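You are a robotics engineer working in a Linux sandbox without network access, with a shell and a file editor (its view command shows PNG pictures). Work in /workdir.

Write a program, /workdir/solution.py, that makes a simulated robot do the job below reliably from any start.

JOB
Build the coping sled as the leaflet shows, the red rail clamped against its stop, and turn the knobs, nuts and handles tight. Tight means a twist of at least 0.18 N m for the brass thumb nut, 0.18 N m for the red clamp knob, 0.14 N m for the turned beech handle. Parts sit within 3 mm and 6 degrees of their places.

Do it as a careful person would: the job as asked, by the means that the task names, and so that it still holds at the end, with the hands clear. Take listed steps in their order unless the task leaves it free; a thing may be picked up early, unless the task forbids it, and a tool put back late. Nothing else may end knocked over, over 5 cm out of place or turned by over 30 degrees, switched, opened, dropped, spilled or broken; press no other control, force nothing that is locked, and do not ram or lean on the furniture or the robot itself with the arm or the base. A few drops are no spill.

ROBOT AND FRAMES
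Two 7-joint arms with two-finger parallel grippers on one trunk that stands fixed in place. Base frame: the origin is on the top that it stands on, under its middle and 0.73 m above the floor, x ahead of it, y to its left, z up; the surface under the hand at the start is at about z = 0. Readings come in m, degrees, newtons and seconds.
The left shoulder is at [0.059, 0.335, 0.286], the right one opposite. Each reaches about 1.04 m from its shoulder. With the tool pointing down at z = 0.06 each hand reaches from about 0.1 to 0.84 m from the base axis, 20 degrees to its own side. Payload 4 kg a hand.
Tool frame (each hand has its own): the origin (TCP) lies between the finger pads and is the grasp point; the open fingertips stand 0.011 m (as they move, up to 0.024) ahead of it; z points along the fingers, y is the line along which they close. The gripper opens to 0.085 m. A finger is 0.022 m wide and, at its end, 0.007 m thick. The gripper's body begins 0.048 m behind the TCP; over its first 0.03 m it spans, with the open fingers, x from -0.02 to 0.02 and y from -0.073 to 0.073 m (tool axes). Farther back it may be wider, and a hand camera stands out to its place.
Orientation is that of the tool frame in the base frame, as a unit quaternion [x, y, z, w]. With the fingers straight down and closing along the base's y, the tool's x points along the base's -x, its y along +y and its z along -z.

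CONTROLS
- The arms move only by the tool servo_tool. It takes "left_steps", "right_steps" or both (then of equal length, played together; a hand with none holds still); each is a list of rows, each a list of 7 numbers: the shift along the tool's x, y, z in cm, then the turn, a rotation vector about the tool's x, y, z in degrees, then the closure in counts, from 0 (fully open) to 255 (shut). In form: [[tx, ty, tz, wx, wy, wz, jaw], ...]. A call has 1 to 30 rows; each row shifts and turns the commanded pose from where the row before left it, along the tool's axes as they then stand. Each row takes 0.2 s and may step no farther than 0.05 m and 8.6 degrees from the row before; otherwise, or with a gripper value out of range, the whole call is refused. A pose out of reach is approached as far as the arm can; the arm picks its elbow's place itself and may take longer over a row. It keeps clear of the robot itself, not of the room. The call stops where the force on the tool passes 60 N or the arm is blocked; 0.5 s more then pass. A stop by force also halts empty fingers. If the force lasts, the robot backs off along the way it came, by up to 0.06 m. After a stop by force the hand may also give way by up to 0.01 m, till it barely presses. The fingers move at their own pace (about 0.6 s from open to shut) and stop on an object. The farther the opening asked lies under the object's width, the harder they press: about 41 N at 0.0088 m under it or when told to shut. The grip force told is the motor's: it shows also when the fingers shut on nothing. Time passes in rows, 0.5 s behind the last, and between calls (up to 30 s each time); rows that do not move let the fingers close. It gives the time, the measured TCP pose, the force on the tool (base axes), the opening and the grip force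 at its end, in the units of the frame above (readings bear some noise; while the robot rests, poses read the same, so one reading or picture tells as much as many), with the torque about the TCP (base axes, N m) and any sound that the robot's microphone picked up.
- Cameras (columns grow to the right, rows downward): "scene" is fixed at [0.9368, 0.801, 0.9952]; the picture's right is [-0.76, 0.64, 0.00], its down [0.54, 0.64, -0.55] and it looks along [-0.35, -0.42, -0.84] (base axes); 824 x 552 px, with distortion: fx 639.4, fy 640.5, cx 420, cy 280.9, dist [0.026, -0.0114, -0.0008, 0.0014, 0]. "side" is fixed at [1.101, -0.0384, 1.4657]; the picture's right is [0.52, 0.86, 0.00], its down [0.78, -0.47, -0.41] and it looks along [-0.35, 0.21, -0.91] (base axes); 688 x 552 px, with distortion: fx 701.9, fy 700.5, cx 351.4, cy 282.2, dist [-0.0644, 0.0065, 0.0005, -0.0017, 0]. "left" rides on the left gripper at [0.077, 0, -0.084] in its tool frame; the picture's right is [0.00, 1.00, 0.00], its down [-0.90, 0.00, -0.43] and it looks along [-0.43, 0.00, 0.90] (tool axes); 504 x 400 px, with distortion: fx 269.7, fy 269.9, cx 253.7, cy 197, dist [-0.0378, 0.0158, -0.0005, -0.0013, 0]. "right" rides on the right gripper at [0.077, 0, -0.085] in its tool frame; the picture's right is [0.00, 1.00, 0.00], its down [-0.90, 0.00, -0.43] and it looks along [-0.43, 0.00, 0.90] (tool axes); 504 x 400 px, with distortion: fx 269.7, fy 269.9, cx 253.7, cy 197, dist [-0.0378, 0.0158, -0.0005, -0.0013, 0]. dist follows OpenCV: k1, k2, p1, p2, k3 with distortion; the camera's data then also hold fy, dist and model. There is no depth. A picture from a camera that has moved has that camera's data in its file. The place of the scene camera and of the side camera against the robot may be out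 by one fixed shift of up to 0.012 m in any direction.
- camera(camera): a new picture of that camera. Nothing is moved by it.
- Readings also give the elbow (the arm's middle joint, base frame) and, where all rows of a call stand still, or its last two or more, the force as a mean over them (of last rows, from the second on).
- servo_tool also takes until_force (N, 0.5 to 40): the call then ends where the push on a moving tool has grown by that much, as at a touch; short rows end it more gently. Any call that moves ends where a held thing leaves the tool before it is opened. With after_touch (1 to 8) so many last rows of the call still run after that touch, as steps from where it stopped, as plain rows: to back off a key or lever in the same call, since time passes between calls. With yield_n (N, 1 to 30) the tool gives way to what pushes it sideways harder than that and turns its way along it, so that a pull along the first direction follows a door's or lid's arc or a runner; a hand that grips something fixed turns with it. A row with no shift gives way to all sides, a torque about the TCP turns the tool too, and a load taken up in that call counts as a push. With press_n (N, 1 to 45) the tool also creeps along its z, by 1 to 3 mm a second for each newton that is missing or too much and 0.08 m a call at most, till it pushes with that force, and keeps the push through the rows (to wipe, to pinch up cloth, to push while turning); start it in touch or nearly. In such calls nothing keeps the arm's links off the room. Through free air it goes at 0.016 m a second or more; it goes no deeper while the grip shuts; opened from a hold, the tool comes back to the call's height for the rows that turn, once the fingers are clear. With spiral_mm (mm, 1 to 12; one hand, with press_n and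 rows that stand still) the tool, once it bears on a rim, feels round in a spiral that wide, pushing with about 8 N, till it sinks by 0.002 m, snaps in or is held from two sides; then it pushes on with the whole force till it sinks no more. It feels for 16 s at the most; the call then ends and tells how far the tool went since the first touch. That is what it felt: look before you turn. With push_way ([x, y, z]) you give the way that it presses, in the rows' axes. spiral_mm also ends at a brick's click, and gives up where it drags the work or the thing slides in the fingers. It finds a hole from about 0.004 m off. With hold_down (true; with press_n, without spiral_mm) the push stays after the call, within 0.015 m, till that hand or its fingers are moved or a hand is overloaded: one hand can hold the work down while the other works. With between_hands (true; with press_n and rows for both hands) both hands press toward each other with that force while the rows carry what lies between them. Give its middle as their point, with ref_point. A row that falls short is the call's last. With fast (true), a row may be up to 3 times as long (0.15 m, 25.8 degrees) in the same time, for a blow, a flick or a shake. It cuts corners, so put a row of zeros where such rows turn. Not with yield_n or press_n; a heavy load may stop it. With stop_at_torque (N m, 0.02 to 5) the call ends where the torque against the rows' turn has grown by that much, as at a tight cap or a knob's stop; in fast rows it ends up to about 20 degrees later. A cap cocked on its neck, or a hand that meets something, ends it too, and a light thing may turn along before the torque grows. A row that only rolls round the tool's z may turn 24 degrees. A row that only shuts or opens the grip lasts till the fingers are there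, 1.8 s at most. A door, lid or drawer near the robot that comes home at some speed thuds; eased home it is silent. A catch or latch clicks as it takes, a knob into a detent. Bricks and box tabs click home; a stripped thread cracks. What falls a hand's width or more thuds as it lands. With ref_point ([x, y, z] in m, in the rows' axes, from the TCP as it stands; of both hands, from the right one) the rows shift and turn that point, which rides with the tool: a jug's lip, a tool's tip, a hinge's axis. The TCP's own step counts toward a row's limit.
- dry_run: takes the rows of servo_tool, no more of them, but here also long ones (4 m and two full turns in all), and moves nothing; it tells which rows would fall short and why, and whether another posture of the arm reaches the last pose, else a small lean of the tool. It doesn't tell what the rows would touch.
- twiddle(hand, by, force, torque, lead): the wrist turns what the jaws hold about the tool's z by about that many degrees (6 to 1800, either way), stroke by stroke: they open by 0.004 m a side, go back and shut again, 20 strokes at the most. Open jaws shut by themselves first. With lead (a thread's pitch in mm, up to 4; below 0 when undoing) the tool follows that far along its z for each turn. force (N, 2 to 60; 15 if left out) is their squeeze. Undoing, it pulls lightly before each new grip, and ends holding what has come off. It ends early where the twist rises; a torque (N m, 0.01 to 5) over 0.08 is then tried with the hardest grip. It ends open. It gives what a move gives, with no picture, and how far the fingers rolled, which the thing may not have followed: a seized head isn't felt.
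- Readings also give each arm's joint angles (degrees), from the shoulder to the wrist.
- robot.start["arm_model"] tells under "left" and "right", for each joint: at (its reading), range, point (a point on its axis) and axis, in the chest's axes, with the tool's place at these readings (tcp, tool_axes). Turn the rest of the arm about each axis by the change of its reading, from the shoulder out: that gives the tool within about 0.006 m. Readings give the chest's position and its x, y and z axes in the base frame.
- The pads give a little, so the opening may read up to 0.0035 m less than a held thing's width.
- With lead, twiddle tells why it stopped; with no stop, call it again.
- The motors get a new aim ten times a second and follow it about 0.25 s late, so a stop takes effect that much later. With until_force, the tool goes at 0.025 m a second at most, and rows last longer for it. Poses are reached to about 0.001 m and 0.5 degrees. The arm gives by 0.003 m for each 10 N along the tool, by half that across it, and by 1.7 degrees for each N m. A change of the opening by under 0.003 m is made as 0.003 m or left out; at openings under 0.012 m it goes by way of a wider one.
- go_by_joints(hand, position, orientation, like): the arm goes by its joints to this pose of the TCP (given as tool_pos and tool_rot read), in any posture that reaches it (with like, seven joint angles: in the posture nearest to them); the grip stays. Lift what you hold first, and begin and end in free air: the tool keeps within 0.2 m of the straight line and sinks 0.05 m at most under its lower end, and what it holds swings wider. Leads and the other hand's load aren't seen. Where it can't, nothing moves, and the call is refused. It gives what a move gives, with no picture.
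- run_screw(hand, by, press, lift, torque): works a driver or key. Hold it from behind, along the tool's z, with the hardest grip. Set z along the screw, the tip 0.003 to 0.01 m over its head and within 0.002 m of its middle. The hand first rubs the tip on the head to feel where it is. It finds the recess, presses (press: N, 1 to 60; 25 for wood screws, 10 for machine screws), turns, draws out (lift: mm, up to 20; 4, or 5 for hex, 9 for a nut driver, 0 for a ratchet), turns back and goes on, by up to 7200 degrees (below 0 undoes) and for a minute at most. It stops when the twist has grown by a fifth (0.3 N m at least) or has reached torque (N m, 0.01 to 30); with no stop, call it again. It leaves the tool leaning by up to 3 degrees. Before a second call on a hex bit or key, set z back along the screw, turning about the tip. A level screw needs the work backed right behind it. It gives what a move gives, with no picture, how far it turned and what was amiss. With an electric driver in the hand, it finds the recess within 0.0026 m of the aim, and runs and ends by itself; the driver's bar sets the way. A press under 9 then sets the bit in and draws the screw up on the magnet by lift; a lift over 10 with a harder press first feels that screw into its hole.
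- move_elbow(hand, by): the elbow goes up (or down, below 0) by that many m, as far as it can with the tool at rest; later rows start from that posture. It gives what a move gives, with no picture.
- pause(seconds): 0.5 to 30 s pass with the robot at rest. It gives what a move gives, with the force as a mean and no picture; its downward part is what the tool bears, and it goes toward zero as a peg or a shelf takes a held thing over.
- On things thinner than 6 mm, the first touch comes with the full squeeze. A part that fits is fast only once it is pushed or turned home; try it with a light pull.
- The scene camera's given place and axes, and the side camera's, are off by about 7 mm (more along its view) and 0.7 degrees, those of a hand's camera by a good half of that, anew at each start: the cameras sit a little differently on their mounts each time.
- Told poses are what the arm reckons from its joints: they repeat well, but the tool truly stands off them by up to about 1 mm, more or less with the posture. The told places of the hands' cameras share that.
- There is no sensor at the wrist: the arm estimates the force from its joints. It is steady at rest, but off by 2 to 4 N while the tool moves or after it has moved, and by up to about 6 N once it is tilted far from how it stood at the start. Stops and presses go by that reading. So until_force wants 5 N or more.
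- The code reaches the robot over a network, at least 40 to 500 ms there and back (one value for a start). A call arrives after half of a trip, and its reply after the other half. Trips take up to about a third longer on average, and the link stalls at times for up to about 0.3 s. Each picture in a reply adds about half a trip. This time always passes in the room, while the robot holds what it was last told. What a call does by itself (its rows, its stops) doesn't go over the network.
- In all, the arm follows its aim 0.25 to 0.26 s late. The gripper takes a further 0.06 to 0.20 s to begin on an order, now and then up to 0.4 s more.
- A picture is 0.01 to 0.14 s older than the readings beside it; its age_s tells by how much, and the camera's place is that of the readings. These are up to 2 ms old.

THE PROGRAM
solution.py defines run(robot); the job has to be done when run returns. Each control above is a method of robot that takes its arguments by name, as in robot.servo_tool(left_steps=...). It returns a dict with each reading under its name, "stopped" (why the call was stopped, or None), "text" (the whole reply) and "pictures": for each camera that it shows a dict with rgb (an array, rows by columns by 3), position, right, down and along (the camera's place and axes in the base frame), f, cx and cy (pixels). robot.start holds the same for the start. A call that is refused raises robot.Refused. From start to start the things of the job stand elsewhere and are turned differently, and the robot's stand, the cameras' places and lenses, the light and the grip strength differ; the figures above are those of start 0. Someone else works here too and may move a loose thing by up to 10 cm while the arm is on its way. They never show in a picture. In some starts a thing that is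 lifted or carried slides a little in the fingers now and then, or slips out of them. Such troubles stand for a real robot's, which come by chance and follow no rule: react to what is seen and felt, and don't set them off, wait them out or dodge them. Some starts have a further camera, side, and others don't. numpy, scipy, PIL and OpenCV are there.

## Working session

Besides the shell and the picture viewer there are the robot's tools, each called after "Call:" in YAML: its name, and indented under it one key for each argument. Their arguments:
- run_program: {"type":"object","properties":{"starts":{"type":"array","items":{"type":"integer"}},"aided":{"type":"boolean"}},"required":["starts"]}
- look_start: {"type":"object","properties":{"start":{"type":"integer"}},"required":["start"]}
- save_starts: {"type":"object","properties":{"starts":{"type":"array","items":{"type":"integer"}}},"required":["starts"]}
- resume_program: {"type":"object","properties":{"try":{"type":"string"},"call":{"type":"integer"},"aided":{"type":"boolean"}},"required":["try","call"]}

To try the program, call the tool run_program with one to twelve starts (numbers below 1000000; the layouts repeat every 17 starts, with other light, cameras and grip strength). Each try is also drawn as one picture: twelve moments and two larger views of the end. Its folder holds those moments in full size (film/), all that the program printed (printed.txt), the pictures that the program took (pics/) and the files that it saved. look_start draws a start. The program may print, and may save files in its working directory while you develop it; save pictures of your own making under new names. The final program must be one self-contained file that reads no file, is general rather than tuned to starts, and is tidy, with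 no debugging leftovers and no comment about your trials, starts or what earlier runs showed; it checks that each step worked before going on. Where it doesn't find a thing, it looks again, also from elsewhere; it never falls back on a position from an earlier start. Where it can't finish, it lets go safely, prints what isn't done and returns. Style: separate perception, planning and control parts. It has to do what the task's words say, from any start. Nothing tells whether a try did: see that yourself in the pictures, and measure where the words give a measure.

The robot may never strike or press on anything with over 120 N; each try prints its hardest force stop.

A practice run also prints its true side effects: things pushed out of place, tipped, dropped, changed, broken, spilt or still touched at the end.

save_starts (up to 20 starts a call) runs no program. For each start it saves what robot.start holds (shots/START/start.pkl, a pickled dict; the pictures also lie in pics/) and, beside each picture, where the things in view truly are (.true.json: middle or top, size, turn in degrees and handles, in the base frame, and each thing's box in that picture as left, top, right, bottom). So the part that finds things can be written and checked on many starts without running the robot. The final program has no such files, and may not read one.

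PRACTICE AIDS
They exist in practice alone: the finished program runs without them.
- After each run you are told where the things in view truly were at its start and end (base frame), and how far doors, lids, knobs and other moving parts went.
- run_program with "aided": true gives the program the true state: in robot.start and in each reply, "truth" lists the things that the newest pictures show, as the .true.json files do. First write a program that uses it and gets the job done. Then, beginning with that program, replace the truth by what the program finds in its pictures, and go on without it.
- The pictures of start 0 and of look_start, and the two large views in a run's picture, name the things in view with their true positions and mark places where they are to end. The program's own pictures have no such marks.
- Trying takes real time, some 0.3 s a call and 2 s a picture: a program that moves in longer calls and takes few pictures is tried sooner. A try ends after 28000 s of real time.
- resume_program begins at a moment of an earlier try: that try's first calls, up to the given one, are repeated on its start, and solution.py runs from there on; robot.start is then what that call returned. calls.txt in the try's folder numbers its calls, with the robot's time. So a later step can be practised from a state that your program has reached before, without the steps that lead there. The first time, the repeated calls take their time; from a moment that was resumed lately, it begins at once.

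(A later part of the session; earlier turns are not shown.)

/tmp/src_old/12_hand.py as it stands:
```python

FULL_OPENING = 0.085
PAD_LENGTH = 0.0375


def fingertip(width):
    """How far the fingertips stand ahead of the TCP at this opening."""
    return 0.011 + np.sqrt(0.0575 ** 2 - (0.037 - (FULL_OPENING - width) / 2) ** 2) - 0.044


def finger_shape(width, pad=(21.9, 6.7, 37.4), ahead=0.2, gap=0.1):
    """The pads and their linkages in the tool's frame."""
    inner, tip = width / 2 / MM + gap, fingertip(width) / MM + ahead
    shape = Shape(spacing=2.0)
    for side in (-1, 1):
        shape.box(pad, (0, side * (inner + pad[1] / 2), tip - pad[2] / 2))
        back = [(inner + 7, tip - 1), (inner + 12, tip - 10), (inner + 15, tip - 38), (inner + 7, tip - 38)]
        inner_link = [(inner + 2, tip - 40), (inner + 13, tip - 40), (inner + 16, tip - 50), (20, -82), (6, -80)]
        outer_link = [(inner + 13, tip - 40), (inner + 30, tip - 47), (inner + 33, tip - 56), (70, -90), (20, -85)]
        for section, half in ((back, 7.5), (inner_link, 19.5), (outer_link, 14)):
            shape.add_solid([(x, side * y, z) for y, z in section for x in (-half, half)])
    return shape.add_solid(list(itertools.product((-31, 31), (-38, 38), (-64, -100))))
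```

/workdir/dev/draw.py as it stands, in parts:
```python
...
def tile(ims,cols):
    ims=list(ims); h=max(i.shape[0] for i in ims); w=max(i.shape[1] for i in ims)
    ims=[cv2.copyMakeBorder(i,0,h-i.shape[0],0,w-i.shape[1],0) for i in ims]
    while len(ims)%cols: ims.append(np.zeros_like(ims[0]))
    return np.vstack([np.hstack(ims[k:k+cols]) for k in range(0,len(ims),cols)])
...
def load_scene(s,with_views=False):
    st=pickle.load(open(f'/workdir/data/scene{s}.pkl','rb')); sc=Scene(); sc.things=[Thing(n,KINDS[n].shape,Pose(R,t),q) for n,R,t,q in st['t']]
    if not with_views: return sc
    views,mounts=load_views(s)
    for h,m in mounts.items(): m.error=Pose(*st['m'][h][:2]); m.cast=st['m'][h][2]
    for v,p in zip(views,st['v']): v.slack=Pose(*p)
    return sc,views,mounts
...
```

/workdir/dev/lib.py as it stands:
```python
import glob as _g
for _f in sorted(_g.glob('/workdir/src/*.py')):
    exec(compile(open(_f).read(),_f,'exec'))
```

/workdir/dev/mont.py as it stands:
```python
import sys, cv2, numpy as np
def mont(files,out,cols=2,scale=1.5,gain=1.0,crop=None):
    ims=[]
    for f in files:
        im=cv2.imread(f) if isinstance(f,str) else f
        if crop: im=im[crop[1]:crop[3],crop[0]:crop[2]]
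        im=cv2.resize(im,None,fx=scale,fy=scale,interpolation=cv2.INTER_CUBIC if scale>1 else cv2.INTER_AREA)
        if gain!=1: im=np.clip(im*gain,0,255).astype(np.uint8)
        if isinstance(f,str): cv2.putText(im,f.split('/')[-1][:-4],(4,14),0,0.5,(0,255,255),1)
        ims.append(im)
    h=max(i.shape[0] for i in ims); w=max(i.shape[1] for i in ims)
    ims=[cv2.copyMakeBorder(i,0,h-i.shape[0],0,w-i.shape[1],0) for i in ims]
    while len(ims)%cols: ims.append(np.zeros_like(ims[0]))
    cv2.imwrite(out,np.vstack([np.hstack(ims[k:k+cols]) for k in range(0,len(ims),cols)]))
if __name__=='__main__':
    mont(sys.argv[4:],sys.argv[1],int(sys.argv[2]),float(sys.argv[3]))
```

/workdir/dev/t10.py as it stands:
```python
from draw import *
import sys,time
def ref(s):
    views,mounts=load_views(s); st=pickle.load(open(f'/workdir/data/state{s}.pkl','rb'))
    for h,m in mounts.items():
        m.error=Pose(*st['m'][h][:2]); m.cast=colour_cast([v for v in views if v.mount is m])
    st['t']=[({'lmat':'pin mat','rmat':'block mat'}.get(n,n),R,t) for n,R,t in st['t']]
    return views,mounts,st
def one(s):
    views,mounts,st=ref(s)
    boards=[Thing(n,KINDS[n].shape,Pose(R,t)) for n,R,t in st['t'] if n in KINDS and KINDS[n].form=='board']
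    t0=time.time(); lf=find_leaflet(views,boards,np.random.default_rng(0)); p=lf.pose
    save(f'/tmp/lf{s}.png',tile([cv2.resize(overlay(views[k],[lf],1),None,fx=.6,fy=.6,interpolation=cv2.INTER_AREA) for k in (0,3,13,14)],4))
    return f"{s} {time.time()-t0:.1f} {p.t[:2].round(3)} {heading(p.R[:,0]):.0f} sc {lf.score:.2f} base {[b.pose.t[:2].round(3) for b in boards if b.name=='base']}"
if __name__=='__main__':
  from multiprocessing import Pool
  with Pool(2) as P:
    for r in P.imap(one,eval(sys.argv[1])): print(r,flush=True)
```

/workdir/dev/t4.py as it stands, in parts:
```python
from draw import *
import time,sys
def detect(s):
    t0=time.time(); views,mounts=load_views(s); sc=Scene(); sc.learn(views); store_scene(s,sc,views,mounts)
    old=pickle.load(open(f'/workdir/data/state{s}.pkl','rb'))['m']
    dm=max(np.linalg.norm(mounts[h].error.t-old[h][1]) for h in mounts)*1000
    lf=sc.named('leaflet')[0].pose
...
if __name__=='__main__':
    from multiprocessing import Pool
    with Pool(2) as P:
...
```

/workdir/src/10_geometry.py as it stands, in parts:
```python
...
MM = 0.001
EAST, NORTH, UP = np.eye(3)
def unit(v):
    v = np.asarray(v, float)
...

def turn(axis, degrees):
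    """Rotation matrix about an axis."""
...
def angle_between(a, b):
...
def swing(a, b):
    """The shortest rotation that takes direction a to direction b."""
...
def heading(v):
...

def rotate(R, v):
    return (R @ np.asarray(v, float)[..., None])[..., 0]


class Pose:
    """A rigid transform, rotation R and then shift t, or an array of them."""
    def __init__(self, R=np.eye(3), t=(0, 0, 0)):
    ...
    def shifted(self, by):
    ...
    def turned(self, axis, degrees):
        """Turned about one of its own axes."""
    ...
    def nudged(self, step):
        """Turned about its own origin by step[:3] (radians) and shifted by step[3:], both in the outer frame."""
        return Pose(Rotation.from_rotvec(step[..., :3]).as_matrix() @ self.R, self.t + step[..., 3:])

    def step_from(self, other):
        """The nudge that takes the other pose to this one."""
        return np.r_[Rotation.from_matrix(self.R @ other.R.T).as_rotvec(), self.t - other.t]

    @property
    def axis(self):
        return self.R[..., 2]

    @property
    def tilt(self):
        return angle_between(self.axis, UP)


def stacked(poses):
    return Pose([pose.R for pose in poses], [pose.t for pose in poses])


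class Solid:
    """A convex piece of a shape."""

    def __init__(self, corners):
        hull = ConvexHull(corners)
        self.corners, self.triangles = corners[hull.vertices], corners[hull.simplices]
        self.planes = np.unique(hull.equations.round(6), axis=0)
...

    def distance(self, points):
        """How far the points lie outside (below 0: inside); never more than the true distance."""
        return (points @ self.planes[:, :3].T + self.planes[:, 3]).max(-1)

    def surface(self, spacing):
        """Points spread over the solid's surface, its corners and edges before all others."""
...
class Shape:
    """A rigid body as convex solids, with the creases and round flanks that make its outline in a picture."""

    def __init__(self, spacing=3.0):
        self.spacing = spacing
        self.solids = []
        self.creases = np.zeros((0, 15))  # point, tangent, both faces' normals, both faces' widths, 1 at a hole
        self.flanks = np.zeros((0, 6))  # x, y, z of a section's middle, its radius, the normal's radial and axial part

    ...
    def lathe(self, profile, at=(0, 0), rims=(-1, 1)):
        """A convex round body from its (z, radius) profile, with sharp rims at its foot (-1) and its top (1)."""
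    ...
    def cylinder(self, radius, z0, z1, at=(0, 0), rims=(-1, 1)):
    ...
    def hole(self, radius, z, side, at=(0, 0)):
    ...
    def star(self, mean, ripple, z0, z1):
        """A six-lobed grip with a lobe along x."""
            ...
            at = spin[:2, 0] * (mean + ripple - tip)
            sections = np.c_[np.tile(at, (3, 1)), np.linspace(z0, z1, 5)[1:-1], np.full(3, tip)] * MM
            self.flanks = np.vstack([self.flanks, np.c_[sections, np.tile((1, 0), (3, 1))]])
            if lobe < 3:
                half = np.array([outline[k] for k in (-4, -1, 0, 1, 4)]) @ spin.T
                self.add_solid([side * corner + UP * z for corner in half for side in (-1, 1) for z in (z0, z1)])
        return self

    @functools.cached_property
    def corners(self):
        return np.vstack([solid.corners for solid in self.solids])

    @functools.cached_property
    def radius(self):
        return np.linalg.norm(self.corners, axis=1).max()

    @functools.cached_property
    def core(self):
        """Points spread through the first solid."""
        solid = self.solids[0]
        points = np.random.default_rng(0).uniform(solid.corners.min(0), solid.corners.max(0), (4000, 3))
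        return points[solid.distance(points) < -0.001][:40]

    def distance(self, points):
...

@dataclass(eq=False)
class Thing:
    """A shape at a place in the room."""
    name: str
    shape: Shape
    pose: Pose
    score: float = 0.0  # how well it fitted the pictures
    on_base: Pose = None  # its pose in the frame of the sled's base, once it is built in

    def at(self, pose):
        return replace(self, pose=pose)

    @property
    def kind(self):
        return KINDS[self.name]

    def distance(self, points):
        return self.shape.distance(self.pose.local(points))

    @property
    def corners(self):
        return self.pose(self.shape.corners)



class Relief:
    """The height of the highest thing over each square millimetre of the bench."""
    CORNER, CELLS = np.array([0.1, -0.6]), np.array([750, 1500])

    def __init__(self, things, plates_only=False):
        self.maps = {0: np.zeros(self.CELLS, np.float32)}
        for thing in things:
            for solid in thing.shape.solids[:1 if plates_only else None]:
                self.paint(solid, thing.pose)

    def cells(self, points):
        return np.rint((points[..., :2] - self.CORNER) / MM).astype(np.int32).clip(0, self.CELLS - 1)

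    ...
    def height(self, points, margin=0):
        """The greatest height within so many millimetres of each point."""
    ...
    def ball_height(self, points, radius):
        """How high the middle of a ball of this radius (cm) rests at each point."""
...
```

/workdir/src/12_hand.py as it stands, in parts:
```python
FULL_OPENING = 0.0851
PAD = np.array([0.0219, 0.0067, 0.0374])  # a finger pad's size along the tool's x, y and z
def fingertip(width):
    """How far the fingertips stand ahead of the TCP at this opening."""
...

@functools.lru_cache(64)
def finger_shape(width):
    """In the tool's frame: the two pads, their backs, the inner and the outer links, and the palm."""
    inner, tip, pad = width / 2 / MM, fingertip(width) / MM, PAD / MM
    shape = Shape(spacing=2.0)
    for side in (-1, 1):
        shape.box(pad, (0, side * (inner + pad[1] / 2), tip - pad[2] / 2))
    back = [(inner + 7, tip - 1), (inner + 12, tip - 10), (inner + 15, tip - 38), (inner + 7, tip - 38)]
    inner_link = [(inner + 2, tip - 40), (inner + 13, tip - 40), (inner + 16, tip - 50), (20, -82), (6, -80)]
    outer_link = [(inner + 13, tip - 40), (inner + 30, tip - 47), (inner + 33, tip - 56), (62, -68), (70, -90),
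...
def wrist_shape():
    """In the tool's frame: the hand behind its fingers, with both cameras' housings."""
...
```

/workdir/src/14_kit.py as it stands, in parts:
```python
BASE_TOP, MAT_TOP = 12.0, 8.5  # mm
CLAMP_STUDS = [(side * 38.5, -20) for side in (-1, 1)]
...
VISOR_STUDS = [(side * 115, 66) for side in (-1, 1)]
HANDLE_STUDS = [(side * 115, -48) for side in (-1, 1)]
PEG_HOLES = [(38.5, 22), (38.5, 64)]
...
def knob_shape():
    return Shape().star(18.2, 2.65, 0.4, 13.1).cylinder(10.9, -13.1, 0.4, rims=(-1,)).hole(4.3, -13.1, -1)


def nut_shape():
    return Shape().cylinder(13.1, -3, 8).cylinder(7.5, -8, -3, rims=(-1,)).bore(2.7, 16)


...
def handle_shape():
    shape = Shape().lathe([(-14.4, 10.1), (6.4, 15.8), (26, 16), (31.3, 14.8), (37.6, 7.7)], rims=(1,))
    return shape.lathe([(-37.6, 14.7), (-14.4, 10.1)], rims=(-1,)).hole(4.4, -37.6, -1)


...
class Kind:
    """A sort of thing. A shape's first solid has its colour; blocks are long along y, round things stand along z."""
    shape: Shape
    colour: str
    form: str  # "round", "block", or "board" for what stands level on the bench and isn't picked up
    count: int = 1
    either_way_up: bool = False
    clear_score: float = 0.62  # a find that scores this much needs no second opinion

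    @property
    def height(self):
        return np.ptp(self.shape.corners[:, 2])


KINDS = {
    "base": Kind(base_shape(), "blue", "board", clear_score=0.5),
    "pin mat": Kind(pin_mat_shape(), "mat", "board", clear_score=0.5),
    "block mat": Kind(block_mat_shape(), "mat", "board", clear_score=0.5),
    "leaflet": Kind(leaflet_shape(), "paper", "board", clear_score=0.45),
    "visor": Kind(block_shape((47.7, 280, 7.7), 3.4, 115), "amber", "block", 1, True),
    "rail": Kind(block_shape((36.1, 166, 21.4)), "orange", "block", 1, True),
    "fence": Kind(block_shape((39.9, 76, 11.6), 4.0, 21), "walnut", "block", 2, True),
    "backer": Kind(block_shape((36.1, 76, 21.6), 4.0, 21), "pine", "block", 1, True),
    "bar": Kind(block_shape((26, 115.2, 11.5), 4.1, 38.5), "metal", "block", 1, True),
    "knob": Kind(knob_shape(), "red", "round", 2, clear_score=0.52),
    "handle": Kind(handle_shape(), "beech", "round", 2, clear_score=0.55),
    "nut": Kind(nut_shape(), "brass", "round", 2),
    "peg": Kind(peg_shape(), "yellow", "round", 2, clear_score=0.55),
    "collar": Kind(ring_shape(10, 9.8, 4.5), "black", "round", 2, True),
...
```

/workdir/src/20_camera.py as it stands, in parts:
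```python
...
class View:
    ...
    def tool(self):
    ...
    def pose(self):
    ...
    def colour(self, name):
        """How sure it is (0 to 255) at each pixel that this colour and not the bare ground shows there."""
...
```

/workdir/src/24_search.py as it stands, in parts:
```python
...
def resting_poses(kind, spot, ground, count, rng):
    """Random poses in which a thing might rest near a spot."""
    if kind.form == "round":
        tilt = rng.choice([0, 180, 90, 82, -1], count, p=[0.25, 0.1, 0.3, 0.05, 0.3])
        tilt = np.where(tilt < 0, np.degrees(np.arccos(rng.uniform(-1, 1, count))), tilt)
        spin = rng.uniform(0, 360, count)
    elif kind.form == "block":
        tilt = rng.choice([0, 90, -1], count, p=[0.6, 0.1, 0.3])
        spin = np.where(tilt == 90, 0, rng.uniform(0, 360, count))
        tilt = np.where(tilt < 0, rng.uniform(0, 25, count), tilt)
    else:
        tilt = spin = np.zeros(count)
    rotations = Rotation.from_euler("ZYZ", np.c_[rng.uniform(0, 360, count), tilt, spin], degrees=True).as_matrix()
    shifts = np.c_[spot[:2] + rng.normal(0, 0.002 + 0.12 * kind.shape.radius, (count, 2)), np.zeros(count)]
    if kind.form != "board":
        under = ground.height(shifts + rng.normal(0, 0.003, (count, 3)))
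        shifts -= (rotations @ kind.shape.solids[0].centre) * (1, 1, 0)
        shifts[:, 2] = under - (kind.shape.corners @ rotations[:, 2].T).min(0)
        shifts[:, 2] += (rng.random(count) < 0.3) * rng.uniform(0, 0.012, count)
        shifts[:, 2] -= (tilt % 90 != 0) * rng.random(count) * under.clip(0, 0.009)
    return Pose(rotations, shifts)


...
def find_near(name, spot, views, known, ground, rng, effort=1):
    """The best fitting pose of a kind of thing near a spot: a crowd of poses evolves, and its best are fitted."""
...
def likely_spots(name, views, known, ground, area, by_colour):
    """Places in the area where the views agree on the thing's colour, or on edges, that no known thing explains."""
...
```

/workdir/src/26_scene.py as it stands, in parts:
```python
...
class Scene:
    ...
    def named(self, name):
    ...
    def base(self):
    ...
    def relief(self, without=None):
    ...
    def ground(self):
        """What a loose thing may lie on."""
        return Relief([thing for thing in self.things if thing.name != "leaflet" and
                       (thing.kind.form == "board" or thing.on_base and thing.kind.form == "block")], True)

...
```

View /tmp/a.png

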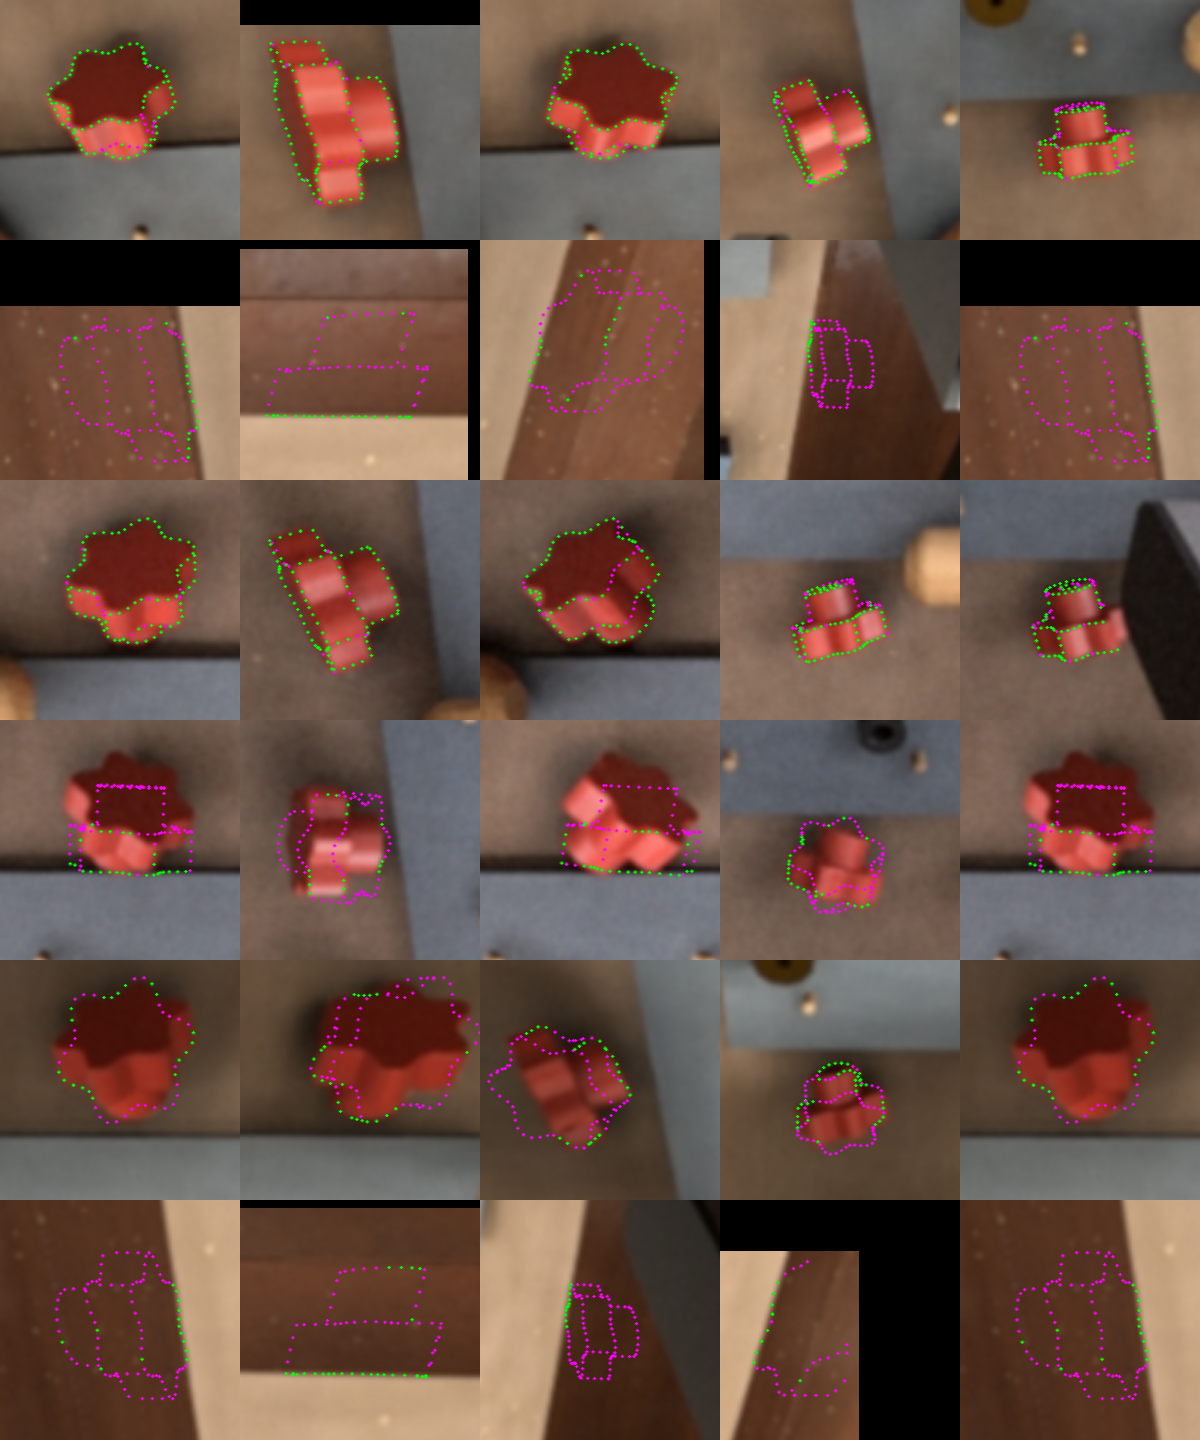

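```bash
cd /workdir/dev && export OMP_NUM_THREADS=1 OPENBLAS_NUM_THREADS=1 && python3 - <<'E'
from draw import *
import collections
D=collections.defaultdict(list)
for s in range(17):
    sc=load_scene(s); g=sc.ground()
    for t in sc.things:
        if t.kind.form!='board': D[t.name].append((round(t.pose.tilt), round((t.corners[:,2]-g.height(t.corners)).min()*1000)))
for n,v in D.items(): print(n,' '.join(f'{a}' + (f'({b})' if abs(b)>1 else '') for a,b in sorted(v)))
E
```

```text
visor 0(9) 0(9) 0(9) 0(10) 0(10) 0(10) 0(10) 0(10) 0(10) 0(10) 0(10) 0(10) 0(10) 0(10) 0(10) 0(10) 1(10)
rail 0 0 0 0 0 0 0 0 0 0 0 0 0 0 0 0 0
fence 0 0 0 0 0 0 0 0 0 0 0 0 0 0 0 0 0 0 0 0 0 0 0 1 1 1 1 1 10 12 12 16 19 19
backer 0 0 0 0 0 0 0 0 0 0 0 0 0 1 1 1 1
bar 0 0 0 0 0 0 0 1 1 1 1 1 1 1 1 1 1
knob 1 1 1 1 1 1 1 1 1 1 1 1 2 2 2 2 2 2 2 2 2 2 2 2 89 89 89 90 179 179
handle 0 0 0 1 77 78 87 87 87 87 87 88 88 89 89 89 89 89 89 89 89 89 89 89 89 89 89 89 89 89 89 89 89 89
nut 0 0 0 0 1 1 1 1 1 1 1 1 1 1 1 1 1 1 1 1 1 1 1 1 1 1 1 2 2 15 16 16 42 89
peg 0 0 1(-7) 1 1 1 1 1 1 1 1 1 1 1 1 1 1 1 1 2(-7) 2 2 2 2 2 2 5 65 81 82 83 83 90 179
collar 0 0 0 0 0 0 0 1 1 1 1 1 1 1 1 1 1 1 1 1 1 1 2 2 2 2 2 2 35 40 45 46 87 88
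washer 0(9) 0(9) 1(8) 1(8) 1(8) 1(8) 1(8) 1(8) 1(8) 1(8) 1(8) 1(8) 1(8) 1(8) 1(8) 1(8) 1(8) 1(8) 1(8) 1(8) 1(9) 2(8) 2(8) 2(8) 2(8) 2(8) 2(8) 2(8) 2(8) 2(8) 2(8) 2(8) 2(9) 3(8)
pillar 0(-8) 0 0 0 0 0 0 0 0 0 0 0 0 0 1 1 1 1 1 1 1 1 1 1 1 1 1 1 1 88(-2) 88 89 89 90
```

```bash
cd /workdir && export OMP_NUM_THREADS=1 OPENBLAS_NUM_THREADS=1 && python3 - <<'E'
p='src/10_geometry.py'; s=open(p).read()
a=s.index('        """Points spread through the first solid."""'); b=s.index('    def distance(self, points):\n        return np.min(')
s=s[:a]+'''        """Points spread through the solids that have the shape's colour."""
        solids = self.solids[:self.coloured]
        corners = np.vstack([solid.corners for solid in solids])
        points = np.random.default_rng(0).uniform(corners.min(0), corners.max(0), (4000, 3))
        return points[np.min([solid.distance(points) for solid in solids], axis=0) < -0.001][:50]

'''+s[b:]
s=s.replace('''    def __init__(self, spacing=3.0):
        self.spacing = spacing
''','''    def __init__(self, spacing=3.0, coloured=1):
        self.spacing = spacing  # of the outline's points
        self.coloured = coloured  # how many of the solids, from the first, have its colour
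''')
open(p,'w').write(s)
p='src/14_kit.py'; s=open(p).read()
s=s.replace('return Shape().star(18.2, 2.65, 0.4, 13.1).cylinder(10.9, -13.1, 0.4, rims=(-1,)).hole(4.3, -13.1, -1)','shape = Shape(coloured=4).star(18.2, 2.65, 0.4, 13.1)\n    return shape.cylinder(10.9, -13.1, 0.4, rims=(-1,)).hole(4.3, -13.1, -1)')
s=s.replace('Shape().cylinder(13.1, -3, 8)','Shape(coloured=2).cylinder(13.1, -3, 8)')
s=s.replace('shape = Shape().lathe([(-14.4, 10.1)','shape = Shape(coloured=2).lathe([(-14.4, 10.1)')
s=s.replace('''A shape's first solid has its colour; blocks are''','''Blocks are''')
s=s.replace('''needs no second opinion
''','''needs no second opinion
    lying: float = 90  # the tilt at which it comes to rest when it falls over
''')
s=s.replace('"round", 2, clear_score=0.52)','"round", 2, clear_score=0.52, lying=58)')
s=s.replace('"beech", "round", 2, clear_score=0.55)','"beech", "round", 2, clear_score=0.55, lying=88)')
s=s.replace('"brass", "round", 2)','"brass", "round", 2, lying=44)')
s=s.replace('"yellow", "round", 2, clear_score=0.55)','"yellow", "round", 2, clear_score=0.55, lying=82)')
s=s.replace(', "board", clear_score=0.5)',', "board")').replace(', "board", clear_score=0.45)',', "board")')
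open(p,'w').write(s)
p='src/24_search.py'; s=open(p).read()
s=s.replace('''        tilt = rng.choice([0, 180, 90, 82, -1], count, p=[0.25, 0.1, 0.3, 0.05, 0.3])
''','''        tilt = rng.choice([0, 180, 90, kind.lying, -1], count, p=[0.2, 0.1, 0.2, 0.25, 0.25])
''')
s=s.replace('''        spin = rng.uniform(0, 360, count)
    elif''','''        spin = np.where(np.isin(tilt, (90, kind.lying)), 30, rng.uniform(0, 360, count))
    elif''')
s=s.replace("shifts[:, 2] -= (tilt % 90 != 0) * rng","shifts[:, 2] -= ~np.isin(tilt, (0, 90, 180)) * rng")
open(p,'w').write(s)
E
cd dev && cat > t9.py <<'E'
from t10 import *
ims=[]
for s in (5,7,16):
    sc,views,mounts=load_scene(s,True)
    spots=likely_spots('knob',views,sc.things,sc.ground(),BENCH_AREA,True)[:1+(s==7)]
    for t in spots:
        print(s,[round(find_near('knob',t,views,sc.things,sc.ground(),sc.rng,eff).score,2).item() for eff in (1,1,1,1,2,2,2,2)])
E
python3 t9.py
```

```text
5 [0.63, 0.63, 0.64, 0.63, 0.63, 0.63, 0.63, 0.63]
7 [0.58, 0.58, 0.59, 0.58, 0.58, 0.58, 0.58, 0.58]
7 [0.6, 0.6, 0.61, 0.61, 0.6, 0.6, 0.6, 0.6]
16 [0.61, 0.61, 0.61, 0.61, 0.61, 0.61, 0.61, 0.61]
```

```bash
cd /workdir/dev && export OMP_NUM_THREADS=1 OPENBLAS_NUM_THREADS=1 && (nohup python3 t4.py "range(17)" > /tmp/t4.log 2>&1 &) ; ls ../shots/5/pics; python3 mont.py /tmp/a.png 2 0.85 ../start0/pics/000_side.png ../shots/5/pics/*scene.png ../shots/9/pics/*scene.png ../shots/12/pics/*scene.png
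```

```text
000_left.json
000_left.png
000_left.true.json
000_right.json
000_right.png
000_right.true.json
000_scene.json
000_scene.png
000_scene.true.json
000_side.json
000_side.png
000_side.true.json
```

View /tmp/a.png

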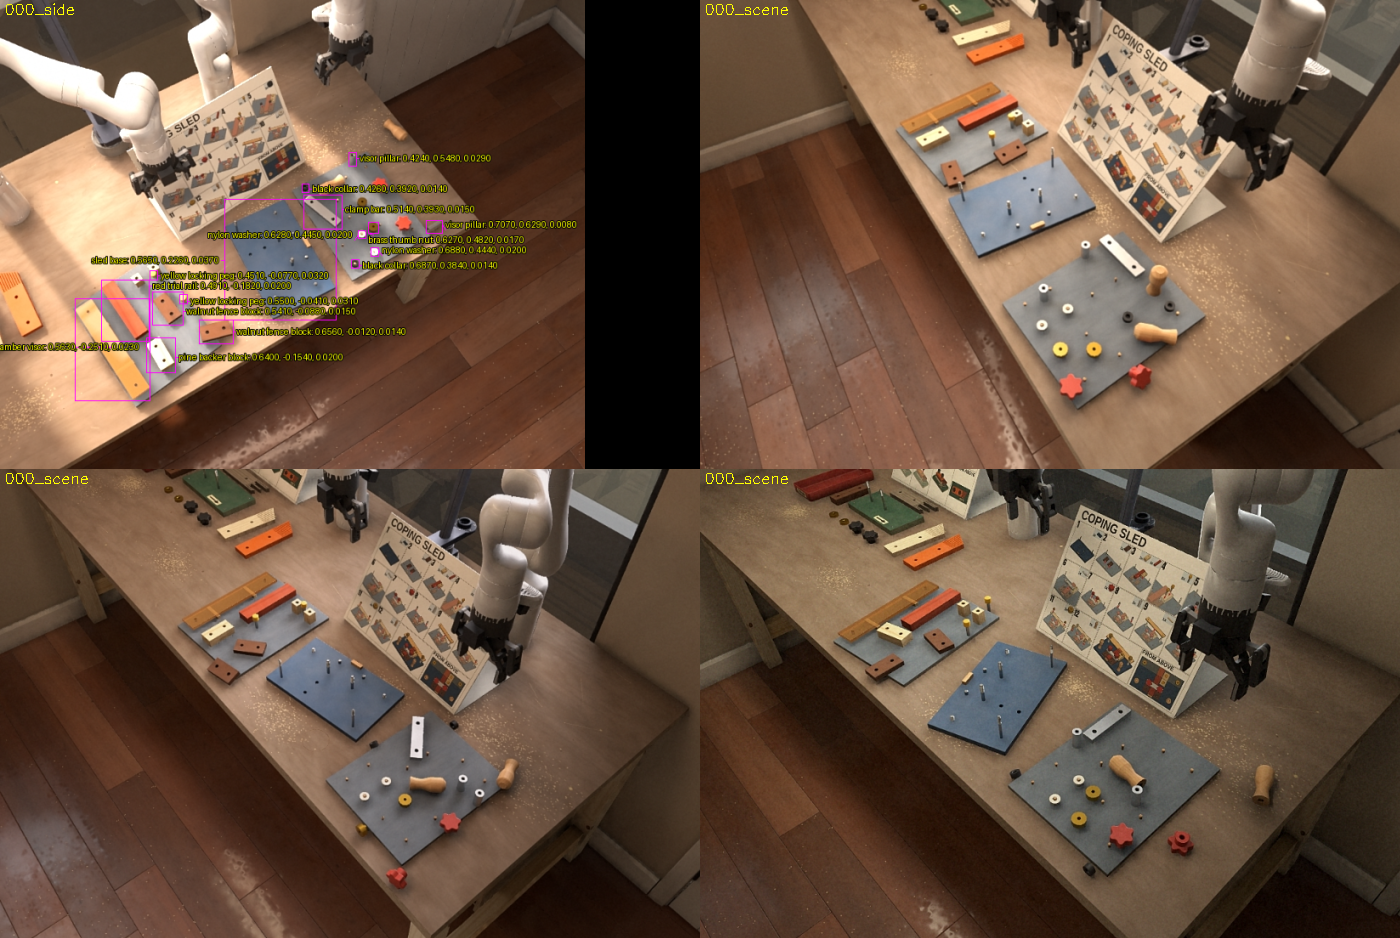

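```bash
cd /workdir
python3 - <<'E'
p='src/14_kit.py'; s=open(p).read()
s=s.replace('''    lying: float = 90  # the tilt at which it comes to rest when it falls over
''','''    lying: float = 90  # the tilt at which it comes to rest when it falls over
    lobes: int = 24  # how many turns about z leave it the same
''')
s=s.replace('clear_score=0.52, lying=58)','clear_score=0.52, lying=58, lobes=6)')
s=s.replace('''    @property
    def height(self):''','''    def __post_init__(self):
        if self.form == "block":
            self.either_way_up, self.lobes = True, 2

    @property
    def height(self):''')
s=s.replace('"block", 1, True)','"block")').replace('"block", 2, True)','"block", 2)')
s+='''

@dataclass(eq=False)
class Place:
    """Where a part belongs, in the frame of the sled's base and in millimetres."""
    name: str
    at: tuple  # the part's middle
    height: float
    travel: float  # from where it first meets its studs, holes or neighbours down to its seat
    drop: float = 0  # how far it may be left to slide down by itself
    yaw: float = 0
    pitch: float = 0  # of its thread

    @property
    def pose(self):
        return Pose(turn(UP, self.yaw), np.r_[self.at, self.height] * MM)


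def mirrored(name, y, *figures, **more):
    return [Place(name, (x, y), *figures, **more) for x in (-38.5, 38.5)]


LEAFLET = [
    *(Place("fence", (x, -41), 18, travel=44, drop=3) for x, _ in CLAMP_STUDS),
    Place("backer", (38.5, 43), 23, travel=0),
    Place("rail", (0, 6), 23, travel=12),
    *(Place("peg", at, 24.8, travel=30.7, drop=13) for at in PEG_HOLES),
    *(Place("collar", at, 29, travel=32, drop=14) for at in CLAMP_STUDS),
    Place("bar", (0, -20), 40, travel=22, drop=3, yaw=90),
    *(Place("knob", at, 59.1, travel=10, pitch=1.25) for at in CLAMP_STUDS),
    *(Place("pillar", at, 32, travel=62, drop=14) for at in VISOR_STUDS),
    Place("visor", (0, 66), 56, travel=22, drop=3, yaw=90),
    *(Place("washer", at, 62.5, travel=14, drop=9) for at in VISOR_STUDS),
    *(Place("nut", at, 73, travel=9, pitch=1.0) for at in VISOR_STUDS),
    *(Place("handle", at, 49.6, travel=12, pitch=1.25) for at in HANDLE_STUDS),
]
'''
a=s.index('def mirrored'); b=s.index('LEAFLET = [')
s=s[:a]+s[b:]
open(p,'w').write(s)

p='src/10_geometry.py'; s=open(p).read()
s=s.replace('''def rotate(R, v):''','''def signed_angle(a, b, axis):
    return np.degrees(np.arctan2((np.cross(a, b) * axis).sum(-1), (a * b).sum(-1)))


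def rotate(R, v):''')
s=s.replace('''def stacked(poses):
    return Pose([pose.R for pose in poses], [pose.t for pose in poses])
''','''def stacked(poses):
    """One array of poses from several poses or arrays of them."""
    return Pose(np.concatenate([pose.R.reshape(-1, 3, 3) for pose in poses]),
                np.concatenate([pose.t.reshape(-1, 3) for pose in poses]))


def pointing_down(position, yaw):
    """A tool pose with the fingers straight down and the camera on the side that the yaw points to."""
    return Pose(turn(UP, yaw) @ turn(EAST, 180), position)
''')
s=s.replace('''    on_base: Pose = None  # its pose in the frame of the sled's base, once it is built in
''','''    on_base: Pose = None  # its pose in the frame of the sled's base, once it is built in
    rests: int = 0  # how often it has been set down to be taken anew
''')
s=s.replace('''        return self.pose(self.shape.corners)



class''','''        return self.pose(self.shape.corners)


class''')
s=s.replace('''    def distance(self, points):
        return np.min([solid''','''    @functools.cached_property
    def skin(self):
        """Points spread over the surface."""
        return np.vstack([solid.surface(0.008) for solid in self.solids])

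    def distance(self, points):
        return np.min([solid''')
open(p,'w').write(s)

p='src/12_hand.py'; s=open(p).read()
s+='''

@functools.lru_cache(64)
def hand_points(width):
    """Points on the fingers' ends, on their links and on the rest of the hand, each with the margin (mm) it adds."""
    solids = finger_shape(width).solids
    groups = ((solids[:4], 0.004, 0), (solids[4:], 0.007, 3), (wrist_shape().solids, 0.012, 6))
    return [(np.vstack([solid.surface(spacing) for solid in group]), margin) for group, spacing, margin in groups]
'''
open(p,'w').write(s)
E
cat > src/30_routes.py <<'E'


# ======================================================================================================================
# Planning
# ======================================================================================================================

SHOULDERS = {"left": np.array([0.06, 0.33, 0.286]), "right": np.array([0.06, -0.33, 0.286])}
UPPER_ARM, FOREARM, WRIST = 0.4208, 0.3143, 0.3095
ROLL_LIMIT = 155  # degrees that the last joint may be planned to turn either way
ROW_SHIFT, ROW_TURN = 0.045, 8.3  # the longest step of a row
CARRY_HEIGHT = 0.095  # over every part that stands on a mat


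class Posture:
    """How an arm stands, elbow up, for a tool pose or an array of them."""

    def __init__(self, hand, tool):
        self.shoulder, self.tool, self.wrist = SHOULDERS[hand], tool, tool.t - WRIST * tool.axis
        self.reach = np.linalg.norm(self.wrist - self.shoulder, axis=-1)
        along = unit(self.wrist - self.shoulder)
        side = unit(np.cross(UP, along))
        cosine = ((UPPER_ARM ** 2 + self.reach ** 2 - FOREARM ** 2) / (2 * UPPER_ARM * self.reach)).clip(-1, 1)[..., None]
        self.elbow = self.shoulder + UPPER_ARM * (cosine * along + np.sqrt(1 - cosine ** 2) * np.cross(along, side))
        forearm = unit(self.wrist - self.elbow)
        hinge = unit(np.cross(forearm, tool.axis))
        self.twist = signed_angle(side, hinge, forearm)
        self.bend = angle_between(forearm, tool.axis)
        self.roll = signed_angle(hinge, tool.R[..., 1] * -1, tool.axis)

    def strain(self, roll=None):
        """0 for an easy posture, 1 at the limit of reach or of a joint."""
        roll = self.roll if roll is None else roll
        return np.max([(self.reach - 0.67) / 0.053, (0.34 - self.reach) / 0.08, (25 - self.bend) / 13,
                       (self.bend - 97) / 15, (np.abs(self.twist) - 70) / 50,
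                       (np.abs(roll) - ROLL_LIMIT + 40) / 40], axis=0).clip(0)

    def lift(self, relief):
        """How far the arm's links have to rise to clear the things."""
        joints = (self.tool.t - 0.25 * self.tool.axis, self.wrist, self.elbow, self.shoulder)
        points = np.concatenate([np.linspace(a, b, 8, axis=-2) for a, b in zip(joints, joints[1:])], axis=-2)
        return (relief.ball_height(points, 7) - points[..., 2]).max(-1)


def sweep(start, end, full_turns=0, shift=ROW_SHIFT):
    """Poses a row apart along a straight line, the tool's axis swinging the shortest way while it rolls."""
    tipped = swing(start.axis, end.axis)
    tip = Rotation.from_matrix(tipped).as_rotvec()
    roll = np.radians(heading((tipped @ start.R).T @ end.R[:, 0]) + 360 * full_turns)
    rows = max(np.linalg.norm(end.t - start.t) / shift, np.degrees(np.hypot(np.linalg.norm(tip), roll)) / ROW_TURN)
    shares = np.linspace(0, 1, int(rows) + 2)[1:, None]
    return Pose(Rotation.from_rotvec(shares * tip).as_matrix() @ start.R @
                Rotation.from_rotvec(shares * roll * UP).as_matrix(), start.t + shares * (end.t - start.t))


def path_strain(hand, path, roll):
    posture = Posture(hand, path)
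    return posture.strain(np.unwrap(np.r_[roll, posture.roll], period=360)[1:]).max()


def route(hand, start, end, roll):
    """The easiest way between two tool poses for an arm whose last joint stands at roll: straight, or by way of an
    upright pose."""
    middle = (start.t + end.t) / 2
    upright = pointing_down(middle, heading(middle - SHOULDERS[hand]))
    paths = [sweep(start, end, turns) for turns in (0, -1, 1)]
    paths += [stacked([sweep(start, upright, first), sweep(upright, end, second)])
              for first, second in itertools.product((0, -1, 1), repeat=2)]
    return min(paths, key=lambda path: max(path_strain(hand, path, roll), 0.8) + 0.005 * len(path.t))


def clear_height(hand, path, relief, load):
    """How high the TCP has to be for the hand, the arm and the load (points in the tool's frame) to pass over all."""
    points = np.vstack([group[::3] for group, _ in hand_points(0.06)] + [load])
    points = points @ path.R.swapaxes(-1, -2) + path.t[..., None, :]
    lift = np.max([relief.lift(points, 25, 0.012), CARRY_HEIGHT - points[..., 2].min(-1),
                   Posture(hand, path).lift(relief)], axis=0)
    return (path.t[..., 2] + lift).max()


def raised(pose, height):
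    """The pose, lifted to this height if it is lower."""
    return pose.shifted(np.maximum(height - pose.t[..., 2:], 0) * UP)
E
cat > src/32_grips.py <<'E'


MOST_TILT, MOST_SLOPE = 63, 24  # degrees: of the fingers from upright, of the line between them from level
TAKE_ROOM = ((0.008, 4, 0.0), (0.005, 2, 0.3), (0.003, 1, 0.9))  # gap beside each pad, margin round it (mm), cost
LEAVE_ROOM = ((0.004, 4, 0.0), (0.003, 2, 0.3), (0.002, 1, 0.9))


@dataclass
class Goal:
    """Where a part may be set down: any of these poses, each at its cost."""
    poses: Pose
    drop: float = 0.0
    costs: np.ndarray = 0.0
    screwed: bool = False


@dataclass
class Move:
    """One taking and setting down of a part."""
    cost: float
    hand: str
    thing: Thing
    width: float
    take: Pose  # the tool's pose
    take_gap: float
    goal: Pose  # the part's pose
    leave_gap: float
    drop: float


def alike(kind, pose):
    """The poses in which a part fills the same space as in this one."""
    if kind.lobes == 24 and 5 < pose.tilt < 175:
        pose = pose.turned(UP, signed_angle(pose.R[:, 0], np.cross(UP, pose.axis), pose.axis))
    ends = [pose, pose.turned(EAST, 180)] if kind.either_way_up else [pose]
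    return stacked([end.turned(UP, 360 * k / kind.lobes) for end in ends for k in range(kind.lobes)])


@functools.lru_cache(None)
def grips(name, yaw, lean):
    """Ways to pinch a part along one direction with the fingers leaning so far from its axis: its width there, and
    the tool's poses in the part's frame with their costs."""
    corners = KINDS[name].shape.corners @ turn(UP, yaw)
    width = round(2 * corners[:, 1].max(), 4)
    touched = corners[corners[:, 1] > width / 2 - 0.0004] * (1, 0, 1)
    (left, _, low), (right, _, high) = touched.min(0), touched.max(0)
    face = np.array(list(itertools.product(np.linspace(left, right, int((right - left) / 0.003) + 1), [0],
                                           np.linspace(low, high, 12))))
    step, count = (0.006, min(int(right / 0.006), 9)) if right > 0.015 else (0.0025, 5)
    tips = np.array(list(itertools.product(step * np.arange(-count, count + 1), [0],
                                           np.arange(max(low - 0.009, high - 0.03), high + 0.008, 0.00125))))
    R = turn(NORTH, lean) @ turn(EAST, 180)
    across, _, ahead = np.moveaxis((face - tips[:, None]) @ R, -1, 0)
    covered = (np.min([PAD[0] / 2 - np.abs(across), -ahead, ahead + PAD[2]], axis=0) / 0.002).clip(0, 1) + 1e-9
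    hold = covered.mean(1) * (high - low) * max((right - left) / PAD[0], 1)
    ideal = min(high - low, 0.014)
    aside, depth, middle = ((covered * value).sum(1) / covered.sum(1) for value in (across, -ahead, face[:, 0]))
    costs = 1.5 * (1 - hold / ideal).clip(0) + 20 * np.abs(aside) + 8 * depth + 150 * middle ** 2
    firm = hold > max(0.35 * ideal, 0.002)
    places = (tips[firm] - fingertip(width) * R[:, 2]) @ turn(UP, yaw).T
    return width, Pose(np.tile(turn(UP, yaw) @ R, (len(places), 1, 1)), places), costs[firm]


def needed_lift(relief, tools, width, margin):
    """For tool poses that differ by small shifts: how far each has to rise for the hand to clear the things."""
    lift = np.full(len(tools.t), -1.0)
    low, high = tools.t.min(0), tools.t.max(0)
    spread = 30 * int(np.ceil(((high - low)[:2].max() / 2 / MM + 10) / 30))
    for points, more in hand_points(round(width, 4)):
        points, gap = points @ tools.R[0].T, (1 + more) * MM
        points = points[relief.height(points + (low + high) / 2, spread) + gap > points[:, 2] + low[2]]
        if len(points):
            lift = np.maximum(lift, relief.lift(tools.t[:, None] + points, margin + more, gap))
    return lift


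def arm_costs(hand, tools, relief, tilt_weight, roll_ahead=0):
    """What it costs an arm to stand at each tool pose and to hover over it; infinite where it can't."""
    low, high = Posture(hand, tools), Posture(hand, raised(tools, 0.15))
    strain = np.max([low.strain(), high.strain(), low.strain(low.roll + roll_ahead)], axis=0)
    tilt, slope = 180 - tools.tilt, np.abs(90 - angle_between(tools.R[..., 1], UP))
    costs = strain ** 2 + tilt_weight * (tilt / 45) ** 2 + (slope / 25) ** 2 + np.abs(low.roll) / 1500
    return np.where((strain < 1) & (tilt < MOST_TILT) & (slope < MOST_SLOPE) & (low.lift(relief) < 0), costs, np.inf)


def best_ends(poses, pose_costs, tools, costs, width, reliefs, rooms, drop):
    """For each grip (a tool pose in the part's frame, with its cost so far): the cheapest of the part's poses in
    which the hand has room, as its cost, its index, the gap to open by and the height to let go at."""
    best = np.full((4, len(costs)), np.inf)
    shut_relief, open_relief = reliefs
    for index in np.argsort(pose_costs):
        for gap, margin, room_cost in rooms:
            cost = costs + pose_costs[index] + room_cost
            tried = np.flatnonzero((cost < best[0]) & (cost < best[0].min() + 1.2))
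            if len(tried) and width + 2 * gap <= FULL_OPENING + 0.001:
                placed = poses[index] @ tools[tried]
                lift = np.maximum(needed_lift(shut_relief, placed, width, margin),
                                  needed_lift(open_relief, placed, width + 2 * gap, margin)).clip(0)
                cost = np.where(lift <= drop, cost[tried] + 60 * lift, np.inf)
                better = cost < best[0, tried]
                best[:, tried[better]] = np.array(np.broadcast_arrays(cost, index, gap, lift))[:, better]
    return best


def best_move(thing, goal, around, with_it, limit=np.inf):
    """The cheapest way under the limit to take a part and set it at a goal, given the relief without and with it."""
    kind, starts, options = thing.kind, alike(thing.kind, thing.pose), []
    for yaw, lean in itertools.product((0, 90) if kind.lobes < 24 else (0,), [0] if goal.screwed else range(-180, 180, 15)):
        width, tools, costs = grips(thing.name, yaw, lean)
        if goal.screwed:
            on_axis = np.hypot(*tools.t[:, :2].T) < 1e-6
            tools, costs = tools[on_axis], costs[on_axis] + 0.5 * (kind.lobes == 6 and yaw != 0)
        for hand in SHOULDERS if width < FULL_OPENING - 0.006 else ():
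            typical = tools[costs.argmin()]
            taking = arm_costs(hand, starts @ typical, with_it, 0.6)
            setting = arm_costs(hand, goal.poses @ typical, around, 1.0, 150 * goal.screwed) + goal.costs
            options.append((costs.min() + taking.min() + setting.min(), hand, width, tools, costs, taking, setting))
    found = None
    for least, hand, width, tools, costs, taking, setting in sorted(options, key=lambda option: option[0]):
        if least >= limit:
            break
        take = best_ends(starts, taking, tools, costs, width, (around, with_it), TAKE_ROOM, 0)
        leave = best_ends(goal.poses, setting, tools, take[0], width, (around, around), LEAVE_ROOM, goal.drop)
        for k in np.argsort(leave[0])[:20]:
            if leave[0, k] < limit:
                start, end = starts[int(take[1, k])], goal.poses[int(leave[1, k])]
                if np.isfinite(arm_costs(hand, stacked([start, end]) @ tools[k], around, 0)).all():
                    limit = leave[0, k]
                    found = Move(limit, hand, thing.at(start), width, start @ tools[k], take[2, k], end, *leave[2:, k])
    return found
E
cat > src/34_plans.py <<'E'


def place_goal(place, base):
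    kind = KINDS[place.name]
    count = 24 if kind.form == "round" else 2
    poses = stacked([(base.pose @ place.pose).turned(UP, 360 * k / count) for k in range(count)])
    return Goal(poses, place.drop * MM, screwed=bool(place.pitch))


def free_spots(thing, scene, relief, away):
    """A few flat, roomy spots within both the mats' span and the left arm's reach, and their costs."""
    mats = np.vstack([mat.corners for name in ("pin mat", "block mat") for mat in scene.named(name)])
    xs = np.arange(mats[:, 0].min() + 0.03, mats[:, 0].max() - 0.05, 0.008)
    ys = np.arange(mats[:, 1].min(), mats[:, 1].max() + 0.06, 0.008)
    spots = np.array(list(itertools.product(xs, ys, [0.0])))
    spots[:, 2] = relief.height(spots)
    distance = np.linalg.norm(spots - thing.pose.t, axis=1)
    costs = sum(8 * (relief.height(spots, margin) - spots[:, 2]).clip(0, 0.03) for margin in (30, 45, 60, 90))
    costs = costs + 1.5 * distance + 3 * (0.5 - spots[:, 0]).clip(0) + 8 * (spots[:, 0] - 0.62).clip(0)
    costs += 30 * (np.linalg.norm((spots - SHOULDERS["left"])[:, :2], axis=1) - 0.64).clip(0)
    usable = (spots[:, 2] < (MAT_TOP + 0.5) * MM) & (distance > away)
    return spots[usable], costs[usable]


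def rest_goal(thing, tilt, scene, relief, away=0.0):
    """Poses in which a part can be set down at a tilt on free ground, to be taken anew."""
    kind = thing.kind
    spins = (0, 90, 180, 270) if 0 < tilt < 180 else (0,)
    turns = [turn(UP, yaw) @ turn(NORTH, tilt) @ turn(UP, spin) for yaw in range(0, 360, 30) for spin in spins]
    spots, spot_costs = free_spots(thing, scene, relief, away)
    footprint = np.vstack([kind.shape.skin, kind.shape.skin + 0.008 * unit(kind.shape.skin)])
    poses, costs, chosen = [], [], []
    for k in np.argsort(spot_costs):
        if len(chosen) < 4 and all(np.linalg.norm(spots[k] - other) > 0.04 for other in chosen):
            level = [R for R in turns if np.ptp(relief.height(spots[k] + footprint @ R.T)) < 0.0005]
            chosen += [spots[k]] * (len(level) > len(turns) / 4)
            poses += [Pose(R, spots[k] - UP * (kind.shape.corners @ R[2]).min()) for R in level]
            costs += [spot_costs[k]] * len(level)
    return Goal(stacked(poses), 0.001 if tilt == 0 else 0.011, np.array(costs))


def plan_for(thing, place, scene, limit):
    """The next move that brings a part toward its place: straight there, or to a rest from which that is easier."""
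    around, with_it, kind = scene.relief(thing), scene.relief(), thing.kind
    found = None
    if not place.pitch or thing.pose.tilt < 8:
        found = best_move(thing, place_goal(place, scene.base), around, with_it, limit)
    rests = [(0, 1.5)] if thing.name != "peg" else []
    rests += [(tilt, 4.0) for tilt in {kind.lying, 90} if kind.form == "round"]
    for tilt, still_to_do in rests:
        still_to_do += thing.rests * (abs(thing.pose.tilt - tilt) < 35)
        limit = found.cost if found else limit
        if still_to_do + 0.5 < limit:
            goal = rest_goal(thing, tilt, scene, around)
            found = best_move(thing, replace(goal, costs=goal.costs + still_to_do), around, with_it, limit) or found
    return found


def plan(place, scene):
    found = None
    for thing in scene.named(place.name):
        if not thing.on_base:
            found = plan_for(thing, place, scene, found.cost if found else np.inf) or found
    return found
E
cat /tmp/t4.log
```

```text
0 t=34 dm=0.1 leaf [0.372 0.236] 6 miss={} pin.59 blo.49 lea.62 peg.57 pil.45
1 t=34 dm=0.1 leaf [0.348 0.176] 2 miss={} pin.52 lea.65 peg.51 [peg off 3 tilt 72/64]
2 t=33 dm=0.1 leaf [0.349 0.259] 5 miss={} pin.51 blo.64 lea.65
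3 t=32 dm=0.2 leaf [0.359 0.113] -2 miss={} pin.55 lea.63
4 t=34 dm=0.2 leaf [0.357 0.189] -2 miss={} pin.49 lea.62 pil.59
5 t=32 dm=0.2 leaf [0.366 0.207] 0 miss={} pin.48 blo.58 lea.60
```

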